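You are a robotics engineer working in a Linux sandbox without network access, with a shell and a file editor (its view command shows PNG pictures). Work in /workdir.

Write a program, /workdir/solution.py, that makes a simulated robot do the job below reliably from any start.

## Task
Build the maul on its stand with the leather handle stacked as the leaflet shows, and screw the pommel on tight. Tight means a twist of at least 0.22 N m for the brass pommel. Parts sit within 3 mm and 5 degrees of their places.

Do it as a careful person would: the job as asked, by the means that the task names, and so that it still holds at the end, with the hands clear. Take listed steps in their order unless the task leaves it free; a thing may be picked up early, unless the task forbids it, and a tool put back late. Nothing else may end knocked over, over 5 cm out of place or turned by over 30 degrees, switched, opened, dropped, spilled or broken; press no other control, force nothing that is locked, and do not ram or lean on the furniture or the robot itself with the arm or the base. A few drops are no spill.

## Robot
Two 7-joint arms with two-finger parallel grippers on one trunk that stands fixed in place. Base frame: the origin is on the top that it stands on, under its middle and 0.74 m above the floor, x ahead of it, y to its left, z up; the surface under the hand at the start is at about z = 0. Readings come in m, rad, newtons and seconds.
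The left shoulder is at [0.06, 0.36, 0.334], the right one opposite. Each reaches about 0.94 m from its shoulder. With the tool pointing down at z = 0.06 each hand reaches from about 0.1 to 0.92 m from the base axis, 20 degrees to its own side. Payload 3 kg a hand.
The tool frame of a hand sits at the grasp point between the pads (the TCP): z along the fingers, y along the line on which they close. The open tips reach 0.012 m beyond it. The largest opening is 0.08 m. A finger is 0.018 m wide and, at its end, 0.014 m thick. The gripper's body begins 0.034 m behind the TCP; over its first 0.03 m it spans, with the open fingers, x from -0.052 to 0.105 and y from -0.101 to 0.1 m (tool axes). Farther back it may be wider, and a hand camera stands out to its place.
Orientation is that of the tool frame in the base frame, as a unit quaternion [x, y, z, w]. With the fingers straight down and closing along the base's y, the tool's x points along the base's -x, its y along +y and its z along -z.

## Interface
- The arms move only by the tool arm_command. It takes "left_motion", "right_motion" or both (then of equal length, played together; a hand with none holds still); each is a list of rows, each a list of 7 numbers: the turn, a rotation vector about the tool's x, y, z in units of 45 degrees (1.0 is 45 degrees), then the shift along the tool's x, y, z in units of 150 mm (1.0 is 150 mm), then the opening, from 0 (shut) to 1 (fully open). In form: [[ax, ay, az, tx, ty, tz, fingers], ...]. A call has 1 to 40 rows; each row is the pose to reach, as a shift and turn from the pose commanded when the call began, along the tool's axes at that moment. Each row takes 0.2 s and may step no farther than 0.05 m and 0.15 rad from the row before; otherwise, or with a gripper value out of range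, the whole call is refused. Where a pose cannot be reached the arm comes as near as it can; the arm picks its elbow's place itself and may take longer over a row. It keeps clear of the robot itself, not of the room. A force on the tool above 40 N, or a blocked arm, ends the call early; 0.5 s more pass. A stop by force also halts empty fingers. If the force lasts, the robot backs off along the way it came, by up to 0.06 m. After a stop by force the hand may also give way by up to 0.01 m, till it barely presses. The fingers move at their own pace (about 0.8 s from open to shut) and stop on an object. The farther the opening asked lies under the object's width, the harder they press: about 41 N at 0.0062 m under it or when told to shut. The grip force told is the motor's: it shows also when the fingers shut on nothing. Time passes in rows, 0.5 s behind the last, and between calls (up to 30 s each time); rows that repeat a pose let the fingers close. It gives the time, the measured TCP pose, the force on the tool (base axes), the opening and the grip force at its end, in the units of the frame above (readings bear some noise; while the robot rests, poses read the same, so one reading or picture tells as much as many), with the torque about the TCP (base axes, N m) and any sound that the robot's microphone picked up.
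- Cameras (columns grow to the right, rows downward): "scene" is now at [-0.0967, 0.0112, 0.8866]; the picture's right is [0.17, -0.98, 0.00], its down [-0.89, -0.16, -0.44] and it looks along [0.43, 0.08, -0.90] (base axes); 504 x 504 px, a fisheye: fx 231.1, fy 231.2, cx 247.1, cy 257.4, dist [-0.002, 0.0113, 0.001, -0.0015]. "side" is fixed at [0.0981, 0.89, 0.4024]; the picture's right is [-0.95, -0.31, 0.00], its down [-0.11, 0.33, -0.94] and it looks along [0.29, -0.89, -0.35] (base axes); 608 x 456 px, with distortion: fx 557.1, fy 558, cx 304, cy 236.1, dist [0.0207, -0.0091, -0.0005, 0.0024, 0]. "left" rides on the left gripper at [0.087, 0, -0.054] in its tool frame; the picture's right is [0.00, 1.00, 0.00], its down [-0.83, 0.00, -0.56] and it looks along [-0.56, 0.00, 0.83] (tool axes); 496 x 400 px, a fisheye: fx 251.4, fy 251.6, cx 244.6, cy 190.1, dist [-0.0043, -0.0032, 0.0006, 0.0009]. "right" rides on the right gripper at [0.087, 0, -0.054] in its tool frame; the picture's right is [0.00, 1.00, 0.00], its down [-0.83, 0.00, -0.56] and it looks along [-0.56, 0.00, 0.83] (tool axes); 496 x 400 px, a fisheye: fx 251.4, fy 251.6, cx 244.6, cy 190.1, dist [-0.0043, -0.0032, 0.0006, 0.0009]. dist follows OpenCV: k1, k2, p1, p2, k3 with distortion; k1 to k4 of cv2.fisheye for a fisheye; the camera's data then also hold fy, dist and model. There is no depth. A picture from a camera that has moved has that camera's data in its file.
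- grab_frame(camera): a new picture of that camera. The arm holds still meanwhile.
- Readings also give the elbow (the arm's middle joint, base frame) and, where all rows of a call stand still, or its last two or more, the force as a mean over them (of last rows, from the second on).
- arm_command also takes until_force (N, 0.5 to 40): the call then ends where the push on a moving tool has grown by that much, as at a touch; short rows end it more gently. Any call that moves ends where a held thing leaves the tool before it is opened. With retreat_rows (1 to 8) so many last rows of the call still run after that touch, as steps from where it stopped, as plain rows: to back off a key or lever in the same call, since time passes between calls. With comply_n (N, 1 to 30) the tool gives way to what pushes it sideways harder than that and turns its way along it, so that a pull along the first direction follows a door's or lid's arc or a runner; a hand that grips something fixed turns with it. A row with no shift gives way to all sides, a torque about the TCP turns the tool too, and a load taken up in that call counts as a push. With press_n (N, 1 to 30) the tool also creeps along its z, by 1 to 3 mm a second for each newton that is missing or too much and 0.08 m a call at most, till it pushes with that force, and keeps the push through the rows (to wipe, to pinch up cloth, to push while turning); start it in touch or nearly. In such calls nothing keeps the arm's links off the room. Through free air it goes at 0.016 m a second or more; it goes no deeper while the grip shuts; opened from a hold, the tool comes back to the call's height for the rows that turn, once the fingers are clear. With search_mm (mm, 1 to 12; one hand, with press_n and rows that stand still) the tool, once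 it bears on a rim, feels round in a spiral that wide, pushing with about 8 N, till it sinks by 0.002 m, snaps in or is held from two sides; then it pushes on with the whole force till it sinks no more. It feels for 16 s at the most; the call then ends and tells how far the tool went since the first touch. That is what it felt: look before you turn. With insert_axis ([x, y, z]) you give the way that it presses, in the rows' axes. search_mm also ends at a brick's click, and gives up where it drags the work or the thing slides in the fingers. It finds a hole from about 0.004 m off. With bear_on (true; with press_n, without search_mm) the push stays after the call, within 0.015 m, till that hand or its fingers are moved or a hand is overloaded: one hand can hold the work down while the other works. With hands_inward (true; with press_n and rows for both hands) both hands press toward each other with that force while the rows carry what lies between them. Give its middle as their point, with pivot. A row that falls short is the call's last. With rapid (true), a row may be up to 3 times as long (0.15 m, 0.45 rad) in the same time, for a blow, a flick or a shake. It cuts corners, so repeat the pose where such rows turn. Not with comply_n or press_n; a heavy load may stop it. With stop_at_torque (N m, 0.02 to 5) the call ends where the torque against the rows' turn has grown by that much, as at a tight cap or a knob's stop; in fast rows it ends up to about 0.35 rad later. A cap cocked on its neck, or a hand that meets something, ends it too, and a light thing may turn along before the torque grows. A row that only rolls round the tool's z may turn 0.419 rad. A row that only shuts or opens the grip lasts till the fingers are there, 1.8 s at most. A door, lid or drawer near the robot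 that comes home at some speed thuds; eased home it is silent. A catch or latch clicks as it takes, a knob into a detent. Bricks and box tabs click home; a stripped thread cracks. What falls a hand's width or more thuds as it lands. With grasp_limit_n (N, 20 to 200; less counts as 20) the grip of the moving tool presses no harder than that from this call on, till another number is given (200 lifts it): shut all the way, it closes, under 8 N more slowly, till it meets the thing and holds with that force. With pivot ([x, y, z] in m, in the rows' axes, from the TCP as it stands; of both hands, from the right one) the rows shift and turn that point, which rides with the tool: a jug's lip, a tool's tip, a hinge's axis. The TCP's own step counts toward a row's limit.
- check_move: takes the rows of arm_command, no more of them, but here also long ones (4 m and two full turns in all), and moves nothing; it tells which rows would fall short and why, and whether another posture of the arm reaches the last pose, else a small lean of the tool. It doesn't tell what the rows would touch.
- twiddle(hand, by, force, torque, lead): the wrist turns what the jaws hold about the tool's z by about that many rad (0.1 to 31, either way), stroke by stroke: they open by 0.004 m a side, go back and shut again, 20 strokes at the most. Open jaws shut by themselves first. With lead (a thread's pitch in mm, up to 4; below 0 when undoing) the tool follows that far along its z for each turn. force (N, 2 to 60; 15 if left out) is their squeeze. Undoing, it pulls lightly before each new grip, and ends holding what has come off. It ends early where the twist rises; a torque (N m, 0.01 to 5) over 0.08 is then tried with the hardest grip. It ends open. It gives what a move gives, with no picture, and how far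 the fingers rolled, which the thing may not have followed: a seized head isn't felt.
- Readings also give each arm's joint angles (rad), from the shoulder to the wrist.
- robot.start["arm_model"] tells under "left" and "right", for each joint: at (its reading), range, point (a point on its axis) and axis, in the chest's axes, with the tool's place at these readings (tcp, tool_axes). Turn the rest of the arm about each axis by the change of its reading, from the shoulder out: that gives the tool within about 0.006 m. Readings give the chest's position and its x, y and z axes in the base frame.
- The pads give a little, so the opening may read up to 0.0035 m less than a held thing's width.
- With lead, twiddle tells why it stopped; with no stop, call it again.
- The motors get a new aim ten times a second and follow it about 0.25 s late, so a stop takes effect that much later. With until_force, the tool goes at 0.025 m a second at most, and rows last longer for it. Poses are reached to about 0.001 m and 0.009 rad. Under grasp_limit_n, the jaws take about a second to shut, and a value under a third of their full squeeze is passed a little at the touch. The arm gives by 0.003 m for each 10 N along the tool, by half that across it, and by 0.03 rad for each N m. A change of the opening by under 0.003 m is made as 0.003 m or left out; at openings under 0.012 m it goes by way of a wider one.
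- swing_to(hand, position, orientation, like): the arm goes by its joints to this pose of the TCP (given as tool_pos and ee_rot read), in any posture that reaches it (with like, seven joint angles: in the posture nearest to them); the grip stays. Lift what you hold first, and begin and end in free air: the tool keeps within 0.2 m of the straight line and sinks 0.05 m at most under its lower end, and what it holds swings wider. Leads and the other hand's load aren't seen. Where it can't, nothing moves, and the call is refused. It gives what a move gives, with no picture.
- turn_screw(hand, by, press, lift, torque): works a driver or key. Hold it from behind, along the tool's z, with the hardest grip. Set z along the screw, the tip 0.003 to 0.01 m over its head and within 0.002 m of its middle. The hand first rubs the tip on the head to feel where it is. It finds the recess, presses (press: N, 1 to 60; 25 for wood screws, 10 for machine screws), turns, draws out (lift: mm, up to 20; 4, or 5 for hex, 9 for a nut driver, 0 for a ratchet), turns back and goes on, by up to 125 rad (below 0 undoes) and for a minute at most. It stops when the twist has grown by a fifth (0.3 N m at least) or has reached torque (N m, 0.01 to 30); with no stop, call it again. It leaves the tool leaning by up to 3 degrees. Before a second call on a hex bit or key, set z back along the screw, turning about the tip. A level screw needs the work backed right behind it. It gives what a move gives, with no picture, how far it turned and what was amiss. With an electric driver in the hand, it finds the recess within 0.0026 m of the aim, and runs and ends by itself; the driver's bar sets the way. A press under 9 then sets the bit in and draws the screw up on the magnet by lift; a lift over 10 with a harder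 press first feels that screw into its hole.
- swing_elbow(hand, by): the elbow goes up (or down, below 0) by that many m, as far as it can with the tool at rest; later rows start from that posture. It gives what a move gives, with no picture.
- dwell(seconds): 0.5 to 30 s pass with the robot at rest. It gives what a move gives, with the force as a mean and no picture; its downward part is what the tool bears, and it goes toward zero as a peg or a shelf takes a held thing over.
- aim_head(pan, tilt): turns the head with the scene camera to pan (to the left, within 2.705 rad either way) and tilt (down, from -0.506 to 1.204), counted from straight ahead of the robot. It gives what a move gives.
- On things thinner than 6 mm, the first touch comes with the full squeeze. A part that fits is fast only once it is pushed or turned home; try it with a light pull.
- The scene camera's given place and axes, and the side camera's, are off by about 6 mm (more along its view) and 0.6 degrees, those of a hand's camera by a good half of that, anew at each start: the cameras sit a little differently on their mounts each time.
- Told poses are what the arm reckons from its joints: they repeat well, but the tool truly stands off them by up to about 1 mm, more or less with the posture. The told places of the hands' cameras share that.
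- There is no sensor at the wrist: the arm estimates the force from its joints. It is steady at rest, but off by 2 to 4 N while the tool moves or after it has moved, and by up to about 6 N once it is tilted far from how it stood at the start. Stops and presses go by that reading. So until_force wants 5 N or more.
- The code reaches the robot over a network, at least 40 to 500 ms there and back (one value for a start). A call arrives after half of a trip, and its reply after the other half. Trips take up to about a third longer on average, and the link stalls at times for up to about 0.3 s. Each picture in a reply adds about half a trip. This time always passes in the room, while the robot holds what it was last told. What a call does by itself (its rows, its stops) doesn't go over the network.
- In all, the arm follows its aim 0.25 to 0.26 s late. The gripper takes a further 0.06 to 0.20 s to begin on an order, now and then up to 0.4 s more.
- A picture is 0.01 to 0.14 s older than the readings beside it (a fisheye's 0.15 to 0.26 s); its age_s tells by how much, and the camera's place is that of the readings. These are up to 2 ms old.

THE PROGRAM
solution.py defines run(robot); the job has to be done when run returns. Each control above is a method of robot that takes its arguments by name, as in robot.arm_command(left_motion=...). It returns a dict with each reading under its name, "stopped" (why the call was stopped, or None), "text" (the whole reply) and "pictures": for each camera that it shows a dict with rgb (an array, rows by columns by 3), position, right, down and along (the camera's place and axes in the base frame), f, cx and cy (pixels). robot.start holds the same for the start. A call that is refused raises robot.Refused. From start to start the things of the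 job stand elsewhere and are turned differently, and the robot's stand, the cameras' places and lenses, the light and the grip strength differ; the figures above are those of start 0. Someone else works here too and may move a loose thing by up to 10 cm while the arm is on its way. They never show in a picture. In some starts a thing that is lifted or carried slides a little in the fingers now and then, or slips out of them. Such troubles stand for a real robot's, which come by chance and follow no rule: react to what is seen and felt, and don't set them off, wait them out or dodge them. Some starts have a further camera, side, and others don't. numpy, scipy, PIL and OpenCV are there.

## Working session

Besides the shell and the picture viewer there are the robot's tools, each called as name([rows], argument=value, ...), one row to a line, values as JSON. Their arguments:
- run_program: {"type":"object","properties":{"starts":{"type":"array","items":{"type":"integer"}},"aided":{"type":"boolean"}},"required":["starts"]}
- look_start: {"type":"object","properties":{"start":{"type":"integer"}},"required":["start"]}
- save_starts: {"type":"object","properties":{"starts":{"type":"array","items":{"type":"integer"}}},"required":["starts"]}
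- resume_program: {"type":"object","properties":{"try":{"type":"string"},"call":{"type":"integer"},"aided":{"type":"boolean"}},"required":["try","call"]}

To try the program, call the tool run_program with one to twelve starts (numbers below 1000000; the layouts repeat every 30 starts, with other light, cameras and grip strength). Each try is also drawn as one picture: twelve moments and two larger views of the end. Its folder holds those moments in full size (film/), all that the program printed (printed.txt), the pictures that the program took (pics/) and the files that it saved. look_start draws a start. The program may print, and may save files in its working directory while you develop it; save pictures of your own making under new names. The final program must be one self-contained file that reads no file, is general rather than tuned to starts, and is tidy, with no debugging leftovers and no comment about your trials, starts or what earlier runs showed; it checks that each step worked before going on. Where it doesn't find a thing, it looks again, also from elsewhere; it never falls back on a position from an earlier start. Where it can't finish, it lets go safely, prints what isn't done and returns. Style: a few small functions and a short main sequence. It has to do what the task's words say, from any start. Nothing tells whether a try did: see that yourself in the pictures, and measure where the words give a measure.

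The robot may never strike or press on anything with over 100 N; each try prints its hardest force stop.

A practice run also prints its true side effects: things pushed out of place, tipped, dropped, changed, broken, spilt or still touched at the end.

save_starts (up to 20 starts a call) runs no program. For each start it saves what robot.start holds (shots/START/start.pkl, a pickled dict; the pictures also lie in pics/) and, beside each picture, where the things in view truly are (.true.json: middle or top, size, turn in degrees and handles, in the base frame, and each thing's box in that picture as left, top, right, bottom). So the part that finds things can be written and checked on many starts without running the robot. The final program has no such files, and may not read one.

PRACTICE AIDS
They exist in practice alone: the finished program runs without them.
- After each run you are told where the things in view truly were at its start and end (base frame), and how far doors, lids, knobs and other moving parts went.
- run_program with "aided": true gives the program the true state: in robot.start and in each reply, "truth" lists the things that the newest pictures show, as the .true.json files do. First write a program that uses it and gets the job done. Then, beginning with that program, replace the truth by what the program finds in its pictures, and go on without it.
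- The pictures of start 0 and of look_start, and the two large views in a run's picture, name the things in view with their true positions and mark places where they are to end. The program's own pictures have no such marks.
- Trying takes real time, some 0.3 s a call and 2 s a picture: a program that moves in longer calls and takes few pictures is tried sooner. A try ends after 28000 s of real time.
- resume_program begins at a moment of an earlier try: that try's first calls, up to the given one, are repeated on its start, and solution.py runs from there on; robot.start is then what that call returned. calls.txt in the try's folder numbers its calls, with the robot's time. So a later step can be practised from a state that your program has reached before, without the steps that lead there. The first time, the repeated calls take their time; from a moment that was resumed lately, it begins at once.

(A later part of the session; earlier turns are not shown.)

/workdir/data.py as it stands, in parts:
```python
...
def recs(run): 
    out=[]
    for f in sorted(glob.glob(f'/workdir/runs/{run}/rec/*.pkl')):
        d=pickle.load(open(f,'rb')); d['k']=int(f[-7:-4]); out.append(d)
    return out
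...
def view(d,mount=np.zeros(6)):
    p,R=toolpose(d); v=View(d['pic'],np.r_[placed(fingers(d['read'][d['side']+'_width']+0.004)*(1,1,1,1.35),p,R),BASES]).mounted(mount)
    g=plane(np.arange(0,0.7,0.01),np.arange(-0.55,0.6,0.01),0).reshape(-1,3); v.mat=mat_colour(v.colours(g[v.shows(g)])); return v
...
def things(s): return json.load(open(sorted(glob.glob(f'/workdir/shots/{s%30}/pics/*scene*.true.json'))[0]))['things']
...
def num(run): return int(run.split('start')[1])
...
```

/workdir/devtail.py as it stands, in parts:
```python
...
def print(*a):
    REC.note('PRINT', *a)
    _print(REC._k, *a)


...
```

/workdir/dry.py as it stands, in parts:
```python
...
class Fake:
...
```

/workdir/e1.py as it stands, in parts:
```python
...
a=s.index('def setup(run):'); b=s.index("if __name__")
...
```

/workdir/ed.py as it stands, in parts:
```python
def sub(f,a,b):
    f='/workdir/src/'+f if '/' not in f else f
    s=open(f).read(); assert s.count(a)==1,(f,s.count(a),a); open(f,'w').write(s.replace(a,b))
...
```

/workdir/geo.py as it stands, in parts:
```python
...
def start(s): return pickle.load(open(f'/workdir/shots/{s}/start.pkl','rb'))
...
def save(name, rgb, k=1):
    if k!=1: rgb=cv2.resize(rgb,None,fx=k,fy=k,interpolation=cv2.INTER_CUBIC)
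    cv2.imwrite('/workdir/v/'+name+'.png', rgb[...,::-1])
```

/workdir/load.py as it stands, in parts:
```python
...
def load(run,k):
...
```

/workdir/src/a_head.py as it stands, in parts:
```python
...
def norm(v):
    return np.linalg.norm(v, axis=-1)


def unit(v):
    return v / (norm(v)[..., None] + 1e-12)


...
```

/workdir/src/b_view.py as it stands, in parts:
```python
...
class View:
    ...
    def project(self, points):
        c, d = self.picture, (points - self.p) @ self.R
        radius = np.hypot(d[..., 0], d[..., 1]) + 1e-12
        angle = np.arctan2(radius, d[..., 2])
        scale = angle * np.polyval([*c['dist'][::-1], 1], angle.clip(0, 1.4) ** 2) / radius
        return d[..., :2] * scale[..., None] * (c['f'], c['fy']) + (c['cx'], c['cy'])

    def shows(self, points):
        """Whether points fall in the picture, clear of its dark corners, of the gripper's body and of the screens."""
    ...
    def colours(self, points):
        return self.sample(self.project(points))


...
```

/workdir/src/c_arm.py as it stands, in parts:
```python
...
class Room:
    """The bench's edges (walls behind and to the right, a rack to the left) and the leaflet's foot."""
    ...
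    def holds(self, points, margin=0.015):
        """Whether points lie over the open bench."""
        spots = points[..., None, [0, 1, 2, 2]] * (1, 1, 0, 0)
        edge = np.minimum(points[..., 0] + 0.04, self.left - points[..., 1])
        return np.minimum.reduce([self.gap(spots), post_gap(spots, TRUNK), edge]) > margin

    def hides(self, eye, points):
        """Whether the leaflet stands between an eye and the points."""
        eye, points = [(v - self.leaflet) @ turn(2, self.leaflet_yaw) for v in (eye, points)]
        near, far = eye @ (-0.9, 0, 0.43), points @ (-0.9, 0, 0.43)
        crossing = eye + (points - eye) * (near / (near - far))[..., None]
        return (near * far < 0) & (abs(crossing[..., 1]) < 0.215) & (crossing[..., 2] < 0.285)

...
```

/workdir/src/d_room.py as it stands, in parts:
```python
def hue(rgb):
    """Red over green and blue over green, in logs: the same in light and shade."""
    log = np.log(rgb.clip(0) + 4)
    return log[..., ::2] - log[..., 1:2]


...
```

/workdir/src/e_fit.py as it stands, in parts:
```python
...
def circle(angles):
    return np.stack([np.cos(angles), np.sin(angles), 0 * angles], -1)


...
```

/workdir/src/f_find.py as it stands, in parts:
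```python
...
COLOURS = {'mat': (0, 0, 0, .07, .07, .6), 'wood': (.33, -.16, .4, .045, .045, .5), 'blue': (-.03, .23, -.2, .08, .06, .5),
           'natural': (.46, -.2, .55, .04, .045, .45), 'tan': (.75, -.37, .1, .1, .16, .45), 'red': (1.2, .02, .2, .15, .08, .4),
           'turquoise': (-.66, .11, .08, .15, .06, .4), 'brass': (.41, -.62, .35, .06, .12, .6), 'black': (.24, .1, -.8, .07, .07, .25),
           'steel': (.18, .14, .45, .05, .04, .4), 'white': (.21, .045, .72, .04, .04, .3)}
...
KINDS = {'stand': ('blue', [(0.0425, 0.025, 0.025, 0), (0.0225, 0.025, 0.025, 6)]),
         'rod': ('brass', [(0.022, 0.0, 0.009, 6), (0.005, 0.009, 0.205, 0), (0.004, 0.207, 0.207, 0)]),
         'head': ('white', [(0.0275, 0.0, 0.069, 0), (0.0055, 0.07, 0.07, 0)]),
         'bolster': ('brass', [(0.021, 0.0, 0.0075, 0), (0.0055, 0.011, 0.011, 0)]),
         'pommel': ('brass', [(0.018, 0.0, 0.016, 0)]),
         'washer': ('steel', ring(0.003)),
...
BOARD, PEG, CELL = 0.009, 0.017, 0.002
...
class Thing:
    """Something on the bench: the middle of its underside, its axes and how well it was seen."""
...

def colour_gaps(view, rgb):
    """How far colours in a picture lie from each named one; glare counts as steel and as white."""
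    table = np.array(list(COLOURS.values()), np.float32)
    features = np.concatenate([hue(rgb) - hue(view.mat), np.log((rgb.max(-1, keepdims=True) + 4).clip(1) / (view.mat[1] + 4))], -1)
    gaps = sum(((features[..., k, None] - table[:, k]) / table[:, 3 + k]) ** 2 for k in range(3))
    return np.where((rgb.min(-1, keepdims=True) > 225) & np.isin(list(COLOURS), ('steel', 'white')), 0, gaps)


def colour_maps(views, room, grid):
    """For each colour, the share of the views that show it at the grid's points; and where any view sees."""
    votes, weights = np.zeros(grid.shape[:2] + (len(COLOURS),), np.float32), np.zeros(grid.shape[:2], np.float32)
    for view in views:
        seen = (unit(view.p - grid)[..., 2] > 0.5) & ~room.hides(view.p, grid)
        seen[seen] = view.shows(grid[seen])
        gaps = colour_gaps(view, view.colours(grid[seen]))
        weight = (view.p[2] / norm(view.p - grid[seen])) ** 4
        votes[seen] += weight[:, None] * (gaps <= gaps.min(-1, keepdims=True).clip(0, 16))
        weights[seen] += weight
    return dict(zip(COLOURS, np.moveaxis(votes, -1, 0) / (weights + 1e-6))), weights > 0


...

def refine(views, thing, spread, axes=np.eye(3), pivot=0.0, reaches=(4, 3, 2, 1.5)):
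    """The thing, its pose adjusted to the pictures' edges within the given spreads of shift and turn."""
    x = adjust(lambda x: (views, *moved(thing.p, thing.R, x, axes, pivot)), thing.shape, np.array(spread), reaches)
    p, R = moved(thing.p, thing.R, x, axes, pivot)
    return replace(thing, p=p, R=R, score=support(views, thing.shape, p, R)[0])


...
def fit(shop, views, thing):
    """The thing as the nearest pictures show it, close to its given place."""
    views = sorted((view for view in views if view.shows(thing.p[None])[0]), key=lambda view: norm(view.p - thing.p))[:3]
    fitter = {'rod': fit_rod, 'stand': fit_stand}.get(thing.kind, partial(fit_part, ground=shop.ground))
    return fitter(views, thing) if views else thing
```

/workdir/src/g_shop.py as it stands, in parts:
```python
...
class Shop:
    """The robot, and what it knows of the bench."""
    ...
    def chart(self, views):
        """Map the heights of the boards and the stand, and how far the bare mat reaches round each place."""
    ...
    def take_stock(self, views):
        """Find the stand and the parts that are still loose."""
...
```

View /workdir/v/m.png

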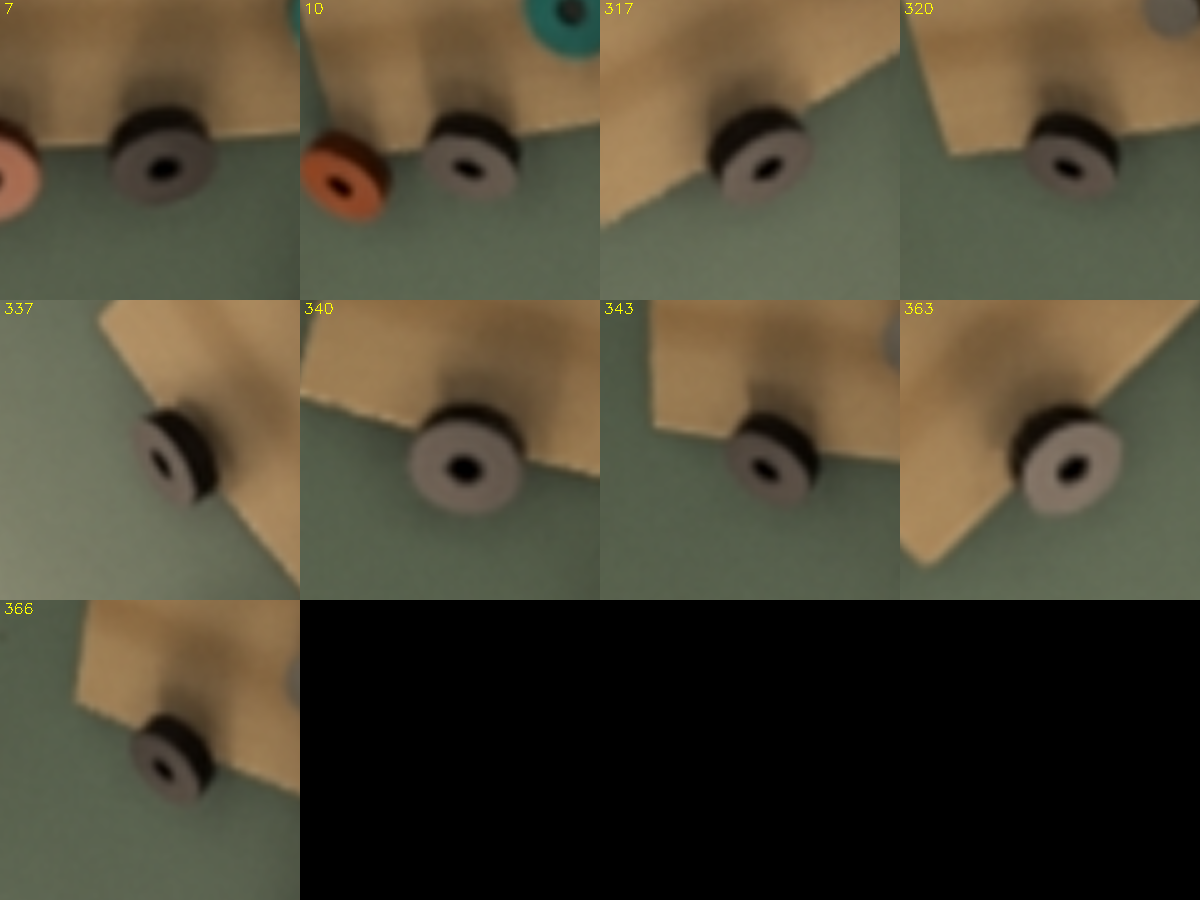

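```bash
cd /workdir && cat dev.py dry.py | head -90; ls -d runs/*/state | wc -l; for r in runs/*/; do if [ -d $r/state ]; then echo -n "$(basename $r):$(ls $r/state | sed -n 2p | cut -c1-3) "; fi; done; ls runs/034_start180 | head; cat rec.py
```

```text
import glob,time,sys,os,pickle,json
def NOTE(*a): pass
for _f in sorted(glob.glob('/workdir/src/[a-z]_*.py')): exec(compile(open(_f).read(),_f,'exec'))
import geo
np.set_printoptions(precision=4,suppress=True,linewidth=200)
import dev
from data import *
M=pickle.load(open('mounts.pkl','rb'))
class Fake:
    class Refused(Exception): pass
    def __init__(s,st): s.start=st; s.swings=0; s.w=0.03
    def state(s,arm,q):
        p,R=arm.frames(q)[-1]; return {arm.side+'_joint angles':q,arm.side+'_tool_pos':p,arm.side+'_ee_rot':Rotation.from_matrix(R).as_quat(),'stopped':None}
    def dwell(s,**k): return {}
    def swing_to(s,hand,like,**k): s.swings+=1; return s.state(getattr(s.shop,hand),np.array(like))
    def arm_command(s,**k):
        side='left' if 'left_motion' in k else 'right'; arm=getattr(s.shop,side); r=np.array(k[side+'_motion'][-1])
        p=arm.p+arm.R@r[3:6]*0.15; R=arm.R@Rotation.from_rotvec(r[:3]*np.pi/4).as_matrix()
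        q=arm.follow(arm.follow(arm.q,p,R)[-1],p,R)[-1]
        if arm.slack(q)<0.005: print('   !limit',sys._getframe(3).f_code.co_name,q.round(1))
        return {**s.state(arm,q),side+'_width':max(r[6]*0.08,s.w)}
LATEST={num(r)%30:os.path.basename(r) for r in sorted(glob.glob('/workdir/runs/019_*')+glob.glob('/workdir/runs/02[3-6]_*'))}
LATEST[26]='011_start26'
RUNS=[LATEST[k] for k in sorted(LATEST)]
def setup(run):
    f=Fake(geo.start(num(run)%30)); S=f.shop=Shop(f); st=sorted(glob.glob(f'/workdir/runs/{run}/state/*.pkl'))
    mounts=dict(zip(('left','right'),[a[2] for a in pickle.load(open(st[1],'rb'))['arms']])) if st else {s:M[run,s] for s in('left','right')}
    V=[view(d,mounts[d['side']]) for d in recs(run)[:6]]
    S.room=trace_room(V); S.take_stock(V); return f,S
def cached(run):
    fn=f'/tmp/stock2_{run}.pkl'
    f=Fake(geo.start(num(run)%30)); S=f.shop=Shop(f)
    if not os.path.exists(fn):
        _,S0=setup(run); pickle.dump((S0.maul.__dict__,[t.__dict__ for t in S0.loose],S0.heights,S0.bare,S0.room.__dict__),open(fn,'wb'))
    m,l,S.heights,S.bare,r=pickle.load(open(fn,'rb')); S.room=Room(**r); S.maul=Thing(**m); S.loose=[Thing(**t) for t in l]; S.surveyed=True
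    return f,S
if __name__=='__main__':
  dev.NOTE=lambda t,*a:t=='guard' and print('   !guard',sys._getframe(2).f_code.co_name,a[0],a[1].round(3)[[0,-1]])
  dev.Arm.look=lambda s:None; dev.recognise=lambda shop,th,v:setattr(shop.robot,'w',th.width) or True; dev.measure=lambda *a:None; dev.sits_right=lambda *a:True
  for run in RUNS:
    if len(sys.argv)>1 and str(num(run)%30) not in sys.argv[1:]: continue
    t0=time.time(); f,S=cached(run); print(num(run)%30,end=' '); raise_hands(S); out=[]
    op=dev.pick
    def pk(shop,th):
        f.w=th.width; a=op(shop,th); l=np.degrees(np.arccos(np.clip(-a.held.R[2,2],-1,1))); (l>45 or th.kind=='rod' or a.shoulder[1]*th.p[1]<0) and out.append('%s%s%d'%(th.kind[:3]+(':'+th.taken_by if th.lies else ''),a.side[0].upper(),l)); return a
    dev.pick=pk
    for k in LEAFLET:
        try: build_on(S,k)
        except Trouble as e:
            import traceback; out.append('FAIL %s: %s %s'%(k,e,[x.name for x in traceback.extract_tb(e.__traceback__)][-2])); c=[t for t in S.loose if t.kind==k]; c and S.loose.remove(best(c)); S.add(k)
            for a in S.arms: a.held=None
            raise_hands(S)
    dev.pick=op
    print(' '.join(out),'swings',f.swings,'%.0fs'%(time.time()-t0))
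62
019_start0:031 019_start1:031 019_start16:032 019_start2:031 019_start21:031 019_start3:031 019_start4:031 019_start5:031 023_start10:031 023_start14:031 023_start17:032 023_start19:033 023_start23:031 023_start24:031 023_start5:031 023_start8:031 024_start36:032 024_start37:031 024_start39:031 024_start41:031 024_start42:031 024_start43:031 024_start45:031 024_start48:031 025_start42:031 025_start45:031 025_start50:031 025_start52:031 025_start55:031 025_start57:031 025_start58:031 025_start59:032 026_start38:031 026_start46:031 026_start47:031 026_start51:031 026_start54:031 026_start56:031 026_start88:031 026_start89:031 029_start106:031 029_start107:031 029_start49:034 029_start68:031 029_start76:031 029_start77:032 029_start78:077 029_start84:031 031_start128:045 031_start136:045 031_start137:046 031_start138:045 031_start139:048 031_start144:045 031_start148:045 031_start166:045 035_start183:048 035_start185:048 035_start186:050 035_start191:048 035_start192:049 035_start193:048 calls.txt
film
film.png
pics
printed.txt
solution.py
import time,sys,os,pickle
import numpy as np
class Rec:
    """dev wrapper: limits calls and real time, logs calls, stores pictures with readings and truth"""
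    def __init__(s, robot, calls=600, seconds=900):
        s._r, s._n, s._t0, s._t = robot, calls, time.time(), time.time()+seconds
        s.start, s.Refused, s.last, s._k = robot.start, robot.Refused, dict(robot.start), 0
        s.things=robot.start.get('truth',[])
        s._log=open('log.txt','w'); s._all=open('all.pkl','wb'); os.makedirs('rec',exist_ok=True)
    def note(s,*a): print(*a,file=s._log,flush=True)
    def __getattr__(s, name):
        def f(**kw):
            s._n -= 1; s._k+=1
            if s._n < 0 or time.time() > s._t: raise SystemExit('guard')
            fr=sys._getframe(1); names=[]
            while fr and fr.f_code.co_name!='run': names.append(fr.f_code.co_name); fr=fr.f_back
            tag='<'.join(n for n in names if n not in('call','<listcomp>','<lambda>','<genexpr>'))
            t=time.time()
            try: r=getattr(s._r, name)(**kw)
            except s.Refused as e:
                s.note(s._k,name,tag,'REFUSED',e,np.round(kw.get('like',0),3).tolist(),np.round(kw.get('position',0),3).tolist()); s._k-=1; raise
            s.last.update({k:v for k,v in r.items() if k!='pictures'})
            if 'truth' in r: s.things=r['truth']
            pickle.dump((s._k,name,tag,kw,{k:v for k,v in r.items() if k not in('pictures','truth')}),s._all); s._all.flush()
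            side=kw.get('hand') or kw.get('camera') or ('left' if 'left_motion' in kw else 'right')
            if name=='grab_frame':
                pickle.dump(dict(pic=r['pictures'][side],tag=tag,side=side,read={k:v for k,v in s.last.items() if k not in('pictures','text')}),open('rec/%03d.pkl'%s._k,'wb'))
                s.note(s._k,'PIC',side,tag)
            else:
                ex=[l for l in r['text'].split('\n') if not l.startswith(('left_','right_','chest','head pan','time:','left joints','right joints'))]
                g=lambda k:r.get(side+'_'+k)
                s.note(s._k,'t=%s'%r.get('time'),'real %.0f'%(time.time()-s._t0),name,side,tag,g('tool_pos'),'w',g('width'),'F',g('contact_force'),'q',g('joint angles') if name=='swing_to' else '',('OFF',np.round(kw['like'],2).tolist()) if 'like' in kw and abs(np.subtract(kw['like'],g('joint angles'))).max()>0.15 else '',{k:v for k,v in kw.items() if 'motion' not in k and k not in('hand','position','like','orientation')} or '',' | '.join(ex)[:400])
            return r
        return f
```

```bash
cd /workdir && cat > stock.py <<'E'
from dry import *
import dev
NAMES={'maul rod':'rod','maul head':'head','brass bolster':'bolster','steel washer':'washer'}
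def truth(n):
    out=[]
    for t in things(n):
        if 'stand' in t['name']: continue
        out.append((NAMES.get(t['name'],t['name'].replace(' leather','')),np.array(t['centre'])))
    return out
ALL=[r.split('/')[-2] for r in sorted(glob.glob('/workdir/runs/*/state')) if len(os.listdir(r))>1]
def first(run):
    f=Fake(geo.start(num(run)%30)); S=f.shop=Shop(f); st=sorted(glob.glob(f'/workdir/runs/{run}/state/*.pkl'))
    s=pickle.load(open(st[1],'rb')); mounts=dict(zip(('left','right'),[a[2] for a in s['arms']])); end=int(st[1][-7:-4])
    ds=[d for d in recs(run) if d['k']<=end and 'survey' in d['tag']]
    ds=ds[-(7 if run>='035' else 6):]
    S.room=Room(**s['room'])
    return S,[view(d,mounts[d['side']]) for d in ds]
if __name__=='__main__':
  for run in ALL[int(sys.argv[1])::int(sys.argv[2])]:
    t0=time.time(); S,V=first(run); S.take_stock(V); T=truth(num(run)); bad=[]; low=[]
    for kind,c in T:
        m=[t for t in S.loose if t.kind==kind and norm((t.p+t.axis*t.height/2-c)[:2])<(0.03 if kind=='rod' else 0.012)]
        if not m: bad.append((kind,c.round(2).tolist(),[t.kind for t in S.loose if norm((t.p-c)[:2])<0.02]))
        elif m[0].score<0.68: low.append((kind,round(m[0].score,2)))
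    print(run,'BAD' if bad else '',bad,low,'%.0fs'%(time.time()-t0),flush=True)
E
(python stock.py 0 2 > /tmp/s0.txt & python stock.py 1 2 > /tmp/s1.txt; wait); sort /tmp/s0.txt /tmp/s1.txt
```

```text
019_start0  [] [] 16s
019_start1  [] [] 16s
019_start16  [] [] 16s
019_start2  [] [] 14s
019_start21  [] [] 16s
019_start3  [] [] 16s
019_start4  [] [] 16s
019_start5  [] [] 16s
023_start10  [] [] 14s
023_start14  [] [] 16s
023_start17  [] [] 14s
023_start19  [] [] 14s
023_start23  [] [] 16s
023_start24  [] [('rod', np.float64(0.67))] 18s
023_start5  [] [] 13s
023_start8  [] [] 15s
024_start36  [] [('rod', np.float64(0.68))] 15s
024_start37  [] [] 14s
024_start39  [] [] 16s
024_start41  [] [] 15s
024_start42  [] [] 16s
024_start43  [] [] 16s
024_start45  [] [] 16s
024_start48  [] [] 15s
025_start42  [] [] 14s
025_start45  [] [] 19s
025_start50  [] [] 14s
025_start52  [] [] 19s
025_start55  [] [] 17s
025_start57  [] [] 19s
025_start58  [] [] 17s
025_start59  [] [] 14s
026_start38  [] [] 17s
026_start46  [] [('rod', np.float64(0.67))] 19s
026_start47  [] [('rod', np.float64(0.63))] 15s
026_start51  [] [] 15s
026_start54  [] [('rod', np.float64(0.6))] 18s
026_start56  [] [] 17s
026_start88  [] [] 19s
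026_start89  [] [] 14s
029_start106  [] [] 17s
029_start107  [] [] 15s
029_start49  [] [] 14s
029_start68  [] [] 14s
029_start76  [] [] 15s
029_start77  [] [] 16s
029_start78  [] [] 15s
029_start84  [] [('rod', np.float64(0.64))] 15s
031_start128  [] [] 16s
031_start136  [] [('rod', np.float64(0.64))] 16s
031_start137  [] [] 17s
031_start138  [] [] 17s
031_start139  [] [] 16s
031_start144  [] [] 13s
031_start148  [] [] 16s
031_start166  [] [] 15s
035_start183  [] [] 17s
035_start185 BAD [('black disc', [0.22, 0.47, 0.01], [])] [] 16s
035_start186  [] [] 17s
035_start191  [] [] 16s
035_start192  [] [] 17s
035_start193  [] [] 17s
```

```bash
cd /workdir && cat > feat.py <<'E'
from stock import *
out=[]
for run in ALL:
    S,V=first(run); s=pickle.load(open(sorted(glob.glob(f'/workdir/runs/{run}/state/*.pkl'))[1],'rb'))
    L=[Thing(**{k:v for k,v in t.items() if k in Thing.__dataclass_fields__}) for t in s['loose']]
    T=truth(num(run))
    if run=='035_start185':
        S.chart(V); L.append(fit(S,V,Thing('black disc',np.array([.214,.47,.017]))))
    for t in L:
        if t.kind in('rod','head'): continue
        if t.kind!='pommel' and not any(k==t.kind and norm((t.p+t.axis*t.height/2-c)[:2])<0.012 for k,c in T): continue
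        top=t.p+t.shape[0][2]*t.axis+0.68*t.radius*circle(np.arange(24)*np.pi/12)@t.R.T
        for i,v in enumerate(V):
            if not v.shows(top).all() or unit(v.p-t.p)[2]<0.5 or S.room.hides(v.p,t.p): continue
            rgb=np.median(v.colours(top),0)
            f=np.r_[hue(rgb)-hue(v.mat),np.log((rgb.max()+4)/(v.mat[1]+4))]
            g=colour_gaps(v,rgb)
            out.append(dict(run=run,kind=t.kind,tilt=t.tilt,p=t.p,f=f,rgb=rgb,mat=v.mat,g=g,w=(v.p[2]/norm(v.p-t.p))**4,i=i))
pickle.dump(out,open('/tmp/feat.pkl','wb'))
E
python feat.py; python - <<'E'
from dev import *
from collections import Counter,defaultdict
F=pickle.load(open('/tmp/feat.pkl','rb')); C=list(COLOURS)
by=defaultdict(Counter)
for d in F: by[d['kind']][C[d['g'].argmin()] if d['g'].min()<16 else None]+=1
for k in by: print(k,dict(by[k]))
part=defaultdict(list)
for d in F: part[d['run'],d['kind'],tuple(d['p'].round(2))].append(d)
for key,ds in part.items():
    col=KINDS[key[1]][0]; ok=[d['g'][C.index(col)]<=min(d['g'].min(),16) for d in ds]; sh=np.average(ok,weights=[d['w'] for d in ds])
    if sh<0.7: print(key[0],key[1],[float(x) for x in key[2]],'tilt %.0f share %.2f'%(np.degrees(ds[0]['tilt']),sh),[(C[d['g'].argmin()],d['f'].round(2).tolist()) for d,o in zip(ds,ok) if not o])
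E
```

```text
pommel {'brass': 215}
bolster {'brass': 275, 'white': 2, 'wood': 2}
turquoise spacer {'turquoise': 441, 'mat': 3}
black disc {'black': 387, 'wood': 5, 'steel': 11, 'mat': 6}
natural disc {'natural': 470, 'wood': 9, 'steel': 1}
red spacer {'red': 410, 'tan': 1}
washer {'steel': 234, 'white': 6}
tan disc {'tan': 599, 'wood': 5, 'natural': 8, 'white': 1}
019_start21 natural disc [0.21, 0.5, 0.01] tilt 21 share 0.51 [('wood', [0.3799999952316284, -0.14000000059604645, 0.6800000071525574]), ('wood', [0.38999998569488525, -0.14000000059604645, 0.6399999856948853]), ('wood', [0.30000001192092896, -0.05999999865889549, 0.4000000059604645])]
023_start5 black disc [0.22, 0.47, 0.01] tilt 31 share 0.34 [('steel', [0.2199999988079071, 0.10999999940395355, -0.25999999046325684]), ('steel', [0.20999999344348907, 0.10000000149011612, -0.20999999344348907])]
023_start8 black disc [0.21, 0.42, 0.01] tilt 21 share 0.43 [('steel', [0.18000000715255737, 0.10999999940395355, 0.17000000178813934]), ('steel', [0.20000000298023224, 0.11999999731779099, -0.2199999988079071]), ('mat', [0.11999999731779099, 0.07000000029802322, -0.28999999165534973])]
024_start41 black disc [0.21, 0.44, 0.01] tilt 20 share 0.56 [('steel', [0.2199999988079071, 0.11999999731779099, -0.28999999165534973])]
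025_start59 black disc [0.09, -0.14, -0.0] tilt 0 share 0.70 [('steel', [0.20999999344348907, 0.10000000149011612, -0.2800000011920929])]
031_start128 black disc [0.21, 0.42, 0.01] tilt 20 share 0.57 [('steel', [0.2199999988079071, 0.11999999731779099, -0.23999999463558197])]
035_start185 black disc [0.22, 0.47, 0.01] tilt 31 share 0.00 [('steel', [0.2199999988079071, 0.09000000357627869, -0.029999999329447746]), ('steel', [0.2199999988079071, 0.10000000149011612, 0.2199999988079071])]
035_start186 natural disc [0.22, 0.52, 0.01] tilt 23 share 0.34 [('wood', [0.3499999940395355, -0.09000000357627869, 0.9399999976158142])]
```

```bash
cd /workdir && cat > feat2.py <<'E'
from stock import *
out=[]
def F(v,pts):
    rgb=np.median(v.colours(pts),0); return np.r_[hue(rgb)-hue(v.mat),np.log((rgb.max()+4)/(v.mat[1]+4))]
for run in ALL:
    S,V=first(run); s=pickle.load(open(sorted(glob.glob(f'/workdir/runs/{run}/state/*.pkl'))[1],'rb'))
    L=[Thing(**{k:v for k,v in t.items() if k in Thing.__dataclass_fields__}) for t in s['loose']]
    T=truth(num(run)); S.heights=s['heights']
    if run=='035_start185': L.append(fit(S,V,Thing('black disc',np.array([.214,.47,.017]))))
    for t in L:
        if 'disc' not in t.kind and t.kind!='washer': continue
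        if not any(k==t.kind and norm((t.p+t.axis*t.height/2-c)[:2])<0.012 for k,c in T): continue
        H=0.0118; top=t.top+0.68*t.radius*circle(np.arange(24)*np.pi/12)@t.R.T
        for i,v in enumerate(V):
            if not v.shows(top).all() or unit(v.p-t.p)[2]<0.5 or S.room.hides(v.p,t.p): continue
            e=t.R.T@(v.p-t.p); a=np.arctan2(e[1],e[0])+np.linspace(-.6,.6,9)
            rim=t.top+t.radius*circle(a)@t.R.T; px=norm(v.project(rim[4])-v.project(rim[4]-H*t.axis))
            out.append(dict(run=run,kind=t.kind,tilt=t.tilt,p=t.p,top=F(v,top),side=F(v,rim-H/2*t.axis),hole=F(v,t.top+0.001*circle(a*5)),px=px,w=(v.p[2]/norm(v.p-t.p))**4,i=i))
pickle.dump(out,open('/tmp/feat2.pkl','wb'))
E
python feat2.py; python - <<'E'
from dev import *
F=pickle.load(open('/tmp/feat2.pkl','rb'))
for k in ('black disc','tan disc','natural disc','washer'):
    for name,sel in (('top',lambda d:1),('side',lambda d:d['px']>2.5),('hole',lambda d:1)):
        X=np.array([d[name] for d in F if d['kind']==k and sel(d)]); print(k,name,len(X),*[np.percentile(X[:,j],[0,2,50,98,100]).round(2) for j in range(3)])
    X=np.array([d['hole'][2]-d['top'][2] for d in F if d['kind']==k]); print('  hole-top',np.percentile(X,[0,2,50,98,100]).round(2))
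im=np.full((700,1400,3),255,np.uint8); col={'black disc':(0,0,0),'tan disc':(200,80,0),'natural disc':(0,170,0),'washer':(0,0,255)}
for d in F:
    for j,name in enumerate(('top','side')):
        if name=='side' and d['px']<2.5: continue
        f=d[name]; cv2.circle(im,(int(700*j+50+f[0]*500),int(250-f[2]*220)),2,col[d['kind']],-1)
for j in (0,1):
    for x in np.arange(0,1.3,.2): cv2.putText(im,'%.1f'%x,(int(700*j+40+x*500),695),0,.4,(0,0,0))
    for y in np.arange(-2,1.1,.5): cv2.putText(im,'%.1f'%y,(700*j,int(250-y*220)),0,.4,(0,0,0))
geo.save('m',im)
E
```

```text
black disc top 409 [0.05 0.15 0.24 0.32 0.36] [-0.19 -0.06  0.09  0.13  0.14] [-1.25 -1.12 -0.8  -0.22  0.22]
black disc side 307 [-0.08 -0.02  0.35  0.49  0.56] [-0.54 -0.47 -0.17  0.04  0.14] [-2.04 -1.91 -1.21 -0.39  0.08]
black disc hole 409 [-0.03  0.05  0.31  0.52  0.58] [-0.43 -0.23  0.01  0.2   0.29] [-3.08 -2.92 -1.64 -0.53 -0.35]
  hole-top [-2.79 -2.26 -0.82  0.17  0.38]
tan disc top 613 [0.27 0.52 0.78 0.84 0.93] [-0.71 -0.59 -0.4  -0.09  0.06] [-0.34 -0.18  0.11  0.45  0.81]
tan disc side 422 [0.17 0.24 0.74 0.97 1.09] [-1.38 -1.07 -0.53 -0.04  0.16] [-1.07 -0.94 -0.43  0.18  0.88]
tan disc hole 613 [0.11 0.3  0.89 1.73 1.99] [-1.38 -1.02 -0.39  0.1   0.22] [-2.25 -1.72 -0.9   0.08  0.95]
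  hole-top [-2.49 -2.   -1.01  0.    0.28]
natural disc top 480 [0.2  0.4  0.46 0.48 0.49] [-0.25 -0.22 -0.2  -0.13  0.02] [0.09 0.23 0.56 0.79 0.94]
natural disc side 344 [0.33 0.41 0.49 0.56 0.59] [-0.67 -0.47 -0.29 -0.19 -0.08] [-0.68 -0.39  0.    0.64  0.75]
natural disc hole 480 [0.16 0.34 0.61 0.99 1.35] [-1.48 -1.11 -0.5  -0.13  0.06] [-2.2  -1.41 -0.58  0.32  0.6 ]
  hole-top [-2.57 -1.92 -1.14 -0.16  0.29]
washer top 240 [0.12 0.14 0.18 0.22 0.26] [0.04 0.07 0.14 0.18 0.21] [-0.    0.06  0.36  1.12  1.25]
washer side 112 [0.23 0.24 0.31 0.35 0.38] [-0.24 -0.2  -0.1   0.04  0.05] [-0.38 -0.33 -0.    0.37  0.61]
washer hole 240 [0.14 0.16 0.19 0.22 0.22] [0.04 0.05 0.08 0.13 0.19] [-0.75 -0.65 -0.12  0.2   0.24]
  hole-top [-1.2  -1.12 -0.6  -0.1   0.13]
```

View /workdir/v/m.png

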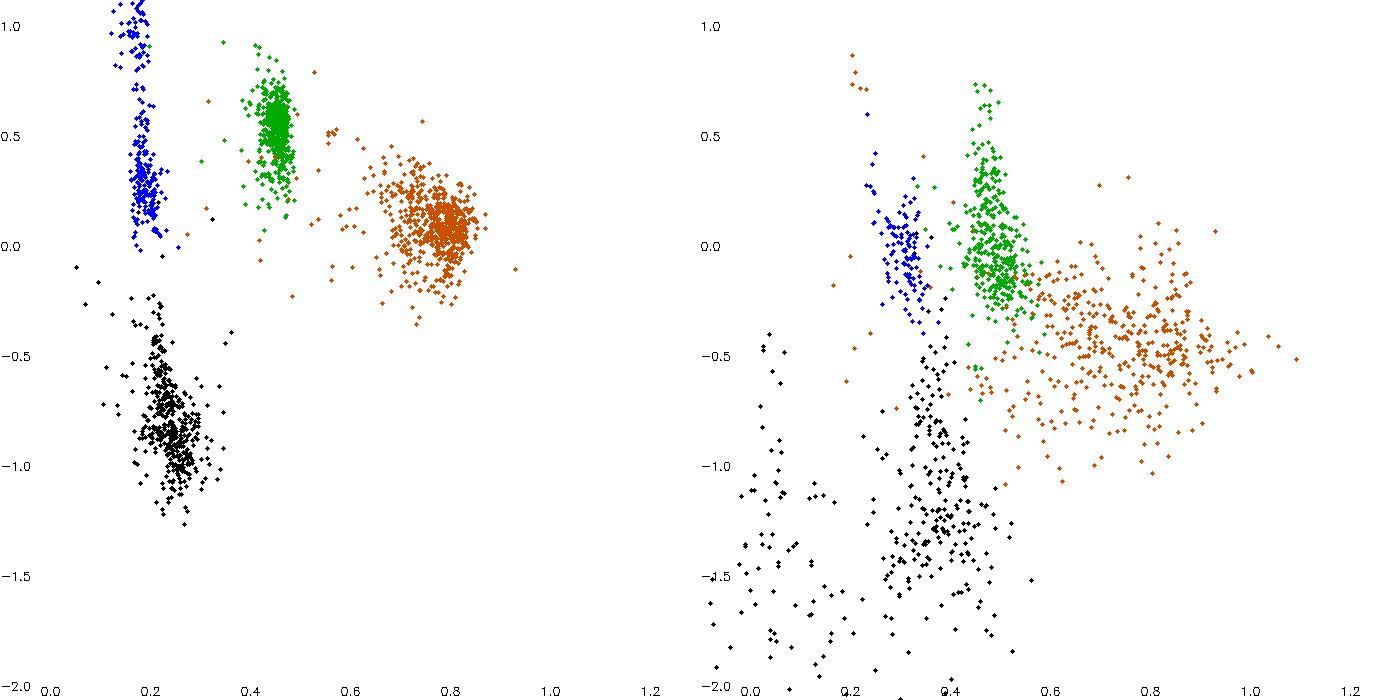

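```bash
cd /workdir && cp -r src src_bak_035 && cat ed.py && cat > e_tmp.py <<'E'
from ed import *
sub('f_find','''    """For each colour, the share of the views that show it at the grid's points; and where any view sees."""
    votes, weights = np.zeros(grid.shape[:2] + (len(COLOURS),), np.float32), np.zeros(grid.shape[:2], np.float32)
''','''    """For each colour, the share of the views that show it at the grid's points, with their brightness; and where any view sees."""
    votes, weights = np.zeros(grid.shape[:2] + (len(COLOURS) + 1,), np.float32), np.zeros(grid.shape[:2], np.float32)
''')
sub('f_find','''        gaps = colour_gaps(view, view.colours(grid[seen]))
        weight = (view.p[2] / norm(view.p - grid[seen])) ** 4
        votes[seen] += weight[:, None] * (gaps <= gaps.min(-1, keepdims=True).clip(0, 16))
        weights[seen] += weight
    return dict(zip(COLOURS, np.moveaxis(votes, -1, 0) / (weights + 1e-6))), weights > 0
''','''        rgb = view.colours(grid[seen])
        gaps, weight = colour_gaps(view, rgb), (view.p[2] / norm(view.p - grid[seen])) ** 4
        votes[seen] += weight[:, None] * np.c_[gaps <= gaps.min(-1, keepdims=True).clip(0, 16), brightness(view, rgb)]
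        weights[seen] += weight
    return dict(zip([*COLOURS, 'brightness'], np.moveaxis(votes, -1, 0) / (weights + 1e-6))), weights > 0
''')
sub('f_find','''def colour_gaps(view, rgb):''','''def brightness(view, rgb):
    return np.log((rgb.max(-1, keepdims=True) + 4).clip(1) / (view.mat[1] + 4))


def colour_gaps(view, rgb):''')
sub('f_find','''np.log((rgb.max(-1, keepdims=True) + 4).clip(1) / (view.mat[1] + 4))], -1)''','''brightness(view, rgb)], -1)''')
sub('f_find','''def refine(views, thing''','''def holes(views, room):
    """Points where the pictures show a dark spot with a brighter ring round it."""
    grid = room.grid(PEG)
    light = colour_maps(views, room, grid)[0]['brightness']
    depth = (cv2.erode(light, cv2.circle(np.zeros((11, 11), np.uint8), (5, 5), 5, 1)) - light) * room.holds(grid)
    return grid[(depth > 0.25) & (depth == cv2.dilate(depth, np.ones((15, 15))))]


def refine(views, thing''')
E
python e_tmp.py && cat > hol.py <<'E'
from stock import *
for run in ALL[int(sys.argv[1])::int(sys.argv[2])]:
    S,V=first(run); H=holes(V,S.room); T=truth(num(run)); P=np.array([c for _,c in T])
    miss=[(k,c.round(2).tolist()) for k,c in T if 'disc' in k and (not len(H) or norm((H-c)[:,:2]).min()>0.012)]
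    print(run,len(H),'false',[h[:2].round(2).tolist() for h in H if norm((P-h)[:,:2]).min()>0.025],'miss',miss,flush=True)
E
(python hol.py 0 2 > /tmp/s0.txt & python hol.py 1 2 > /tmp/s1.txt; wait); sort /tmp/s0.txt /tmp/s1.txt | cut -c1-230
```

```text
def sub(f,a,b):
    f='/workdir/src/'+f if '/' not in f else f
    s=open(f).read(); assert s.count(a)==1,(f,s.count(a),a); open(f,'w').write(s.replace(a,b))
def block(f,start,end,text):
    f='/workdir/src/'+f if '/' not in f else f
    s=open(f).read(); a=s.index(start); b=s.index(end,a+1) if end else len(s); open(f,'w').write(s[:a]+text+s[b:])Traceback (most recent call last):
  File "/workdir/e_tmp.py", line 2, in <module>
    sub('f_find','''    """For each colour, the share of the views that show it at the grid's points; and where any view sees."""
    ~~~^^^^^^^^^^^^^^^^^^^^^^^^^^^^^^^^^^^^^^^^^^^^^^^^^^^^^^^^^^^^^^^^^^^^^^^^^^^^^^^^^^^^^^^^^^^^^^^^^^^^^^^^^^^^^^^^^^^^^^^^^^
        votes, weights = np.zeros(grid.shape[:2] + (len(COLOURS),), np.float32), np.zeros(grid.shape[:2], np.float32)
        ^^^^^^^^^^^^^^^^^^^^^^^^^^^^^^^^^^^^^^^^^^^^^^^^^^^^^^^^^^^^^^^^^^^^^^^^^^^^^^^^^^^^^^^^^^^^^^^^^^^^^^^^^^^^^
    ''','''    """For each colour, the share of the views that show it at the grid's points, with their brightness; and where any view sees."""
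    ^^^^^^^^^^^^^^^^^^^^^^^^^^^^^^^^^^^^^^^^^^^^^^^^^^^^^^^^^^^^^^^^^^^^^^^^^^^^^^^^^^^^^^^^^^^^^^^^^^^^^^^^^^^^^^^^^^^^^^^^^^^^^^^^^^^^^^^^^^^
        votes, weights = np.zeros(grid.shape[:2] + (len(COLOURS) + 1,), np.float32), np.zeros(grid.shape[:2], np.float32)
        ^^^^^^^^^^^^^^^^^^^^^^^^^^^^^^^^^^^^^^^^^^^^^^^^^^^^^^^^^^^^^^^^^^^^^^^^^^^^^^^^^^^^^^^^^^^^^^^^^^^^^^^^^^^^^^^^^
    ''')
    ^^^^
  File "/workdir/ed.py", line 3, in sub
    s=open(f).read(); assert s.count(a)==1,(f,s.count(a),a); open(f,'w').write(s.replace(a,b))
      ~~~~^^^
FileNotFoundError: [Errno 2] No such file or directory: '/workdir/src/f_find'
python3.13: can't open file '/workdir/hol.py': [Errno 2] No such file or directory
python3.13: can't open file '/workdir/hol.py': [Errno 2] No such file or directory
```

```bash
cd /workdir && sed -i "s/'f_find'/'f_find.py'/" e_tmp.py && python e_tmp.py && cat > hol.py <<'E'
from stock import *
for run in ALL[int(sys.argv[1])::int(sys.argv[2])]:
    S,V=first(run); H=holes(V,S.room); T=truth(num(run)); P=np.array([c for _,c in T])
    miss=[(k,c.round(2).tolist()) for k,c in T if 'disc' in k and 'black' not in k and (not len(H) or norm((H-c)[:,:2]).min()>0.012)]
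    print(run,len(H),'false',[h[:2].round(2).tolist() for h in H if norm((P-h)[:,:2]).min()>0.025],'miss',miss,flush=True)
E
(python hol.py 0 2 > /tmp/s0.txt & python hol.py 1 2 > /tmp/s1.txt; wait); sort /tmp/s0.txt /tmp/s1.txt | cut -c1-200
```

```text
019_start0 16 false [[0.39, 0.19]] miss []
019_start1 16 false [[0.38, 0.37], [0.49, -0.12]] miss []
019_start16 16 false [[0.42, 0.38]] miss []
019_start2 17 false [[0.34, 0.34], [0.37, 0.38], [0.63, 0.43]] miss []
019_start21 17 false [[0.6, 0.44], [0.63, 0.43]] miss []
019_start3 16 false [[0.62, 0.31], [0.63, 0.33]] miss []
019_start4 15 false [] miss []
019_start5 15 false [] miss []
023_start10 16 false [[0.38, 0.33], [0.41, 0.38], [0.52, -0.09]] miss []
023_start14 14 false [] miss []
023_start17 16 false [[0.4, 0.36], [0.55, 0.44]] miss []
023_start19 14 false [[0.34, 0.14], [0.38, 0.17]] miss []
023_start23 15 false [[0.63, 0.37]] miss []
023_start24 15 false [[0.35, 0.23]] miss []
023_start5 15 false [] miss []
023_start8 20 false [[0.31, 0.51], [0.35, 0.54], [0.56, -0.21], [0.57, -0.22], [0.65, 0.38]] miss []
024_start36 16 false [[0.32, 0.57], [0.62, 0.42]] miss []
024_start37 14 false [[0.37, 0.38]] miss []
024_start39 18 false [[0.39, 0.33], [0.39, 0.39]] miss []
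024_start41 18 false [[0.44, 0.37], [0.54, 0.35], [0.69, 0.65]] miss []
024_start42 17 false [[0.24, 0.53], [0.27, 0.56]] miss []
024_start43 13 false [] miss []
024_start45 14 false [] miss []
024_start48 16 false [[0.59, 0.41]] miss []
025_start42 16 false [[0.27, 0.56]] miss []
025_start45 16 false [[0.02, 0.07], [0.61, 0.31]] miss []
025_start50 20 false [[0.36, 0.55], [0.41, 0.53], [0.55, -0.21], [0.56, -0.22], [0.62, 0.43]] miss []
025_start52 17 false [[0.46, 0.39], [0.57, -0.22], [0.64, -0.22]] miss []
025_start55 19 false [[0.37, 0.55], [0.54, -0.21], [0.56, -0.22], [0.63, -0.22]] miss []
025_start57 16 false [] miss []
025_start58 16 false [] miss []
025_start59 17 false [[0.37, 0.38], [0.4, -0.38], [0.49, -0.14]] miss []
026_start38 15 false [[0.32, 0.51]] miss []
026_start46 15 false [] miss []
026_start47 14 false [] miss []
026_start51 18 false [] miss []
026_start54 15 false [[0.35, 0.23]] miss []
026_start56 17 false [[0.18, 0.51], [0.21, 0.54], [0.63, 0.5]] miss []
026_start88 17 false [[0.4, 0.25], [0.44, 0.3], [0.53, -0.24]] miss []
026_start89 18 false [[0.34, 0.34], [0.37, 0.38], [0.4, -0.38], [0.64, -0.23]] miss []
029_start106 17 false [[0.42, 0.39], [0.6, -0.23], [0.64, -0.22]] miss []
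029_start107 14 false [] miss []
029_start49 15 false [[0.34, 0.13], [0.38, 0.17]] miss []
029_start68 16 false [[0.31, 0.51], [0.35, 0.54]] miss []
029_start76 19 false [[0.42, 0.38], [0.54, -0.2], [0.63, -0.21], [0.63, -0.16]] miss []
029_start77 14 false [[0.4, 0.36]] miss []
029_start78 14 false [] miss []
029_start84 16 false [[0.35, 0.23], [0.64, -0.28]] miss []
031_start128 15 false [[0.63, 0.43]] miss []
031_start136 17 false [[0.42, 0.38]] miss []
031_start137 16 false [[0.4, 0.42], [0.57, -0.22]] miss []
031_start138 15 false [] miss []
031_start139 15 false [[0.34, 0.14], [0.38, 0.17]] miss []
031_start144 16 false [[0.35, 0.24], [0.55, -0.27]] miss []
031_start148 16 false [[0.4, 0.25], [0.63, 0.33]] miss []
031_start166 13 false [] miss []
035_start183 15 false [[0.72, 0.18]] miss []
035_start185 15 false [] miss []
035_start186 17 false [[0.6, 0.4], [0.62, 0.42]] miss []
035_start191 15 false [] miss []
035_start192 18 false [[0.24, 0.52], [0.27, 0.55], [0.63, 0.43]] miss []
035_start193 13 false [] miss []
```

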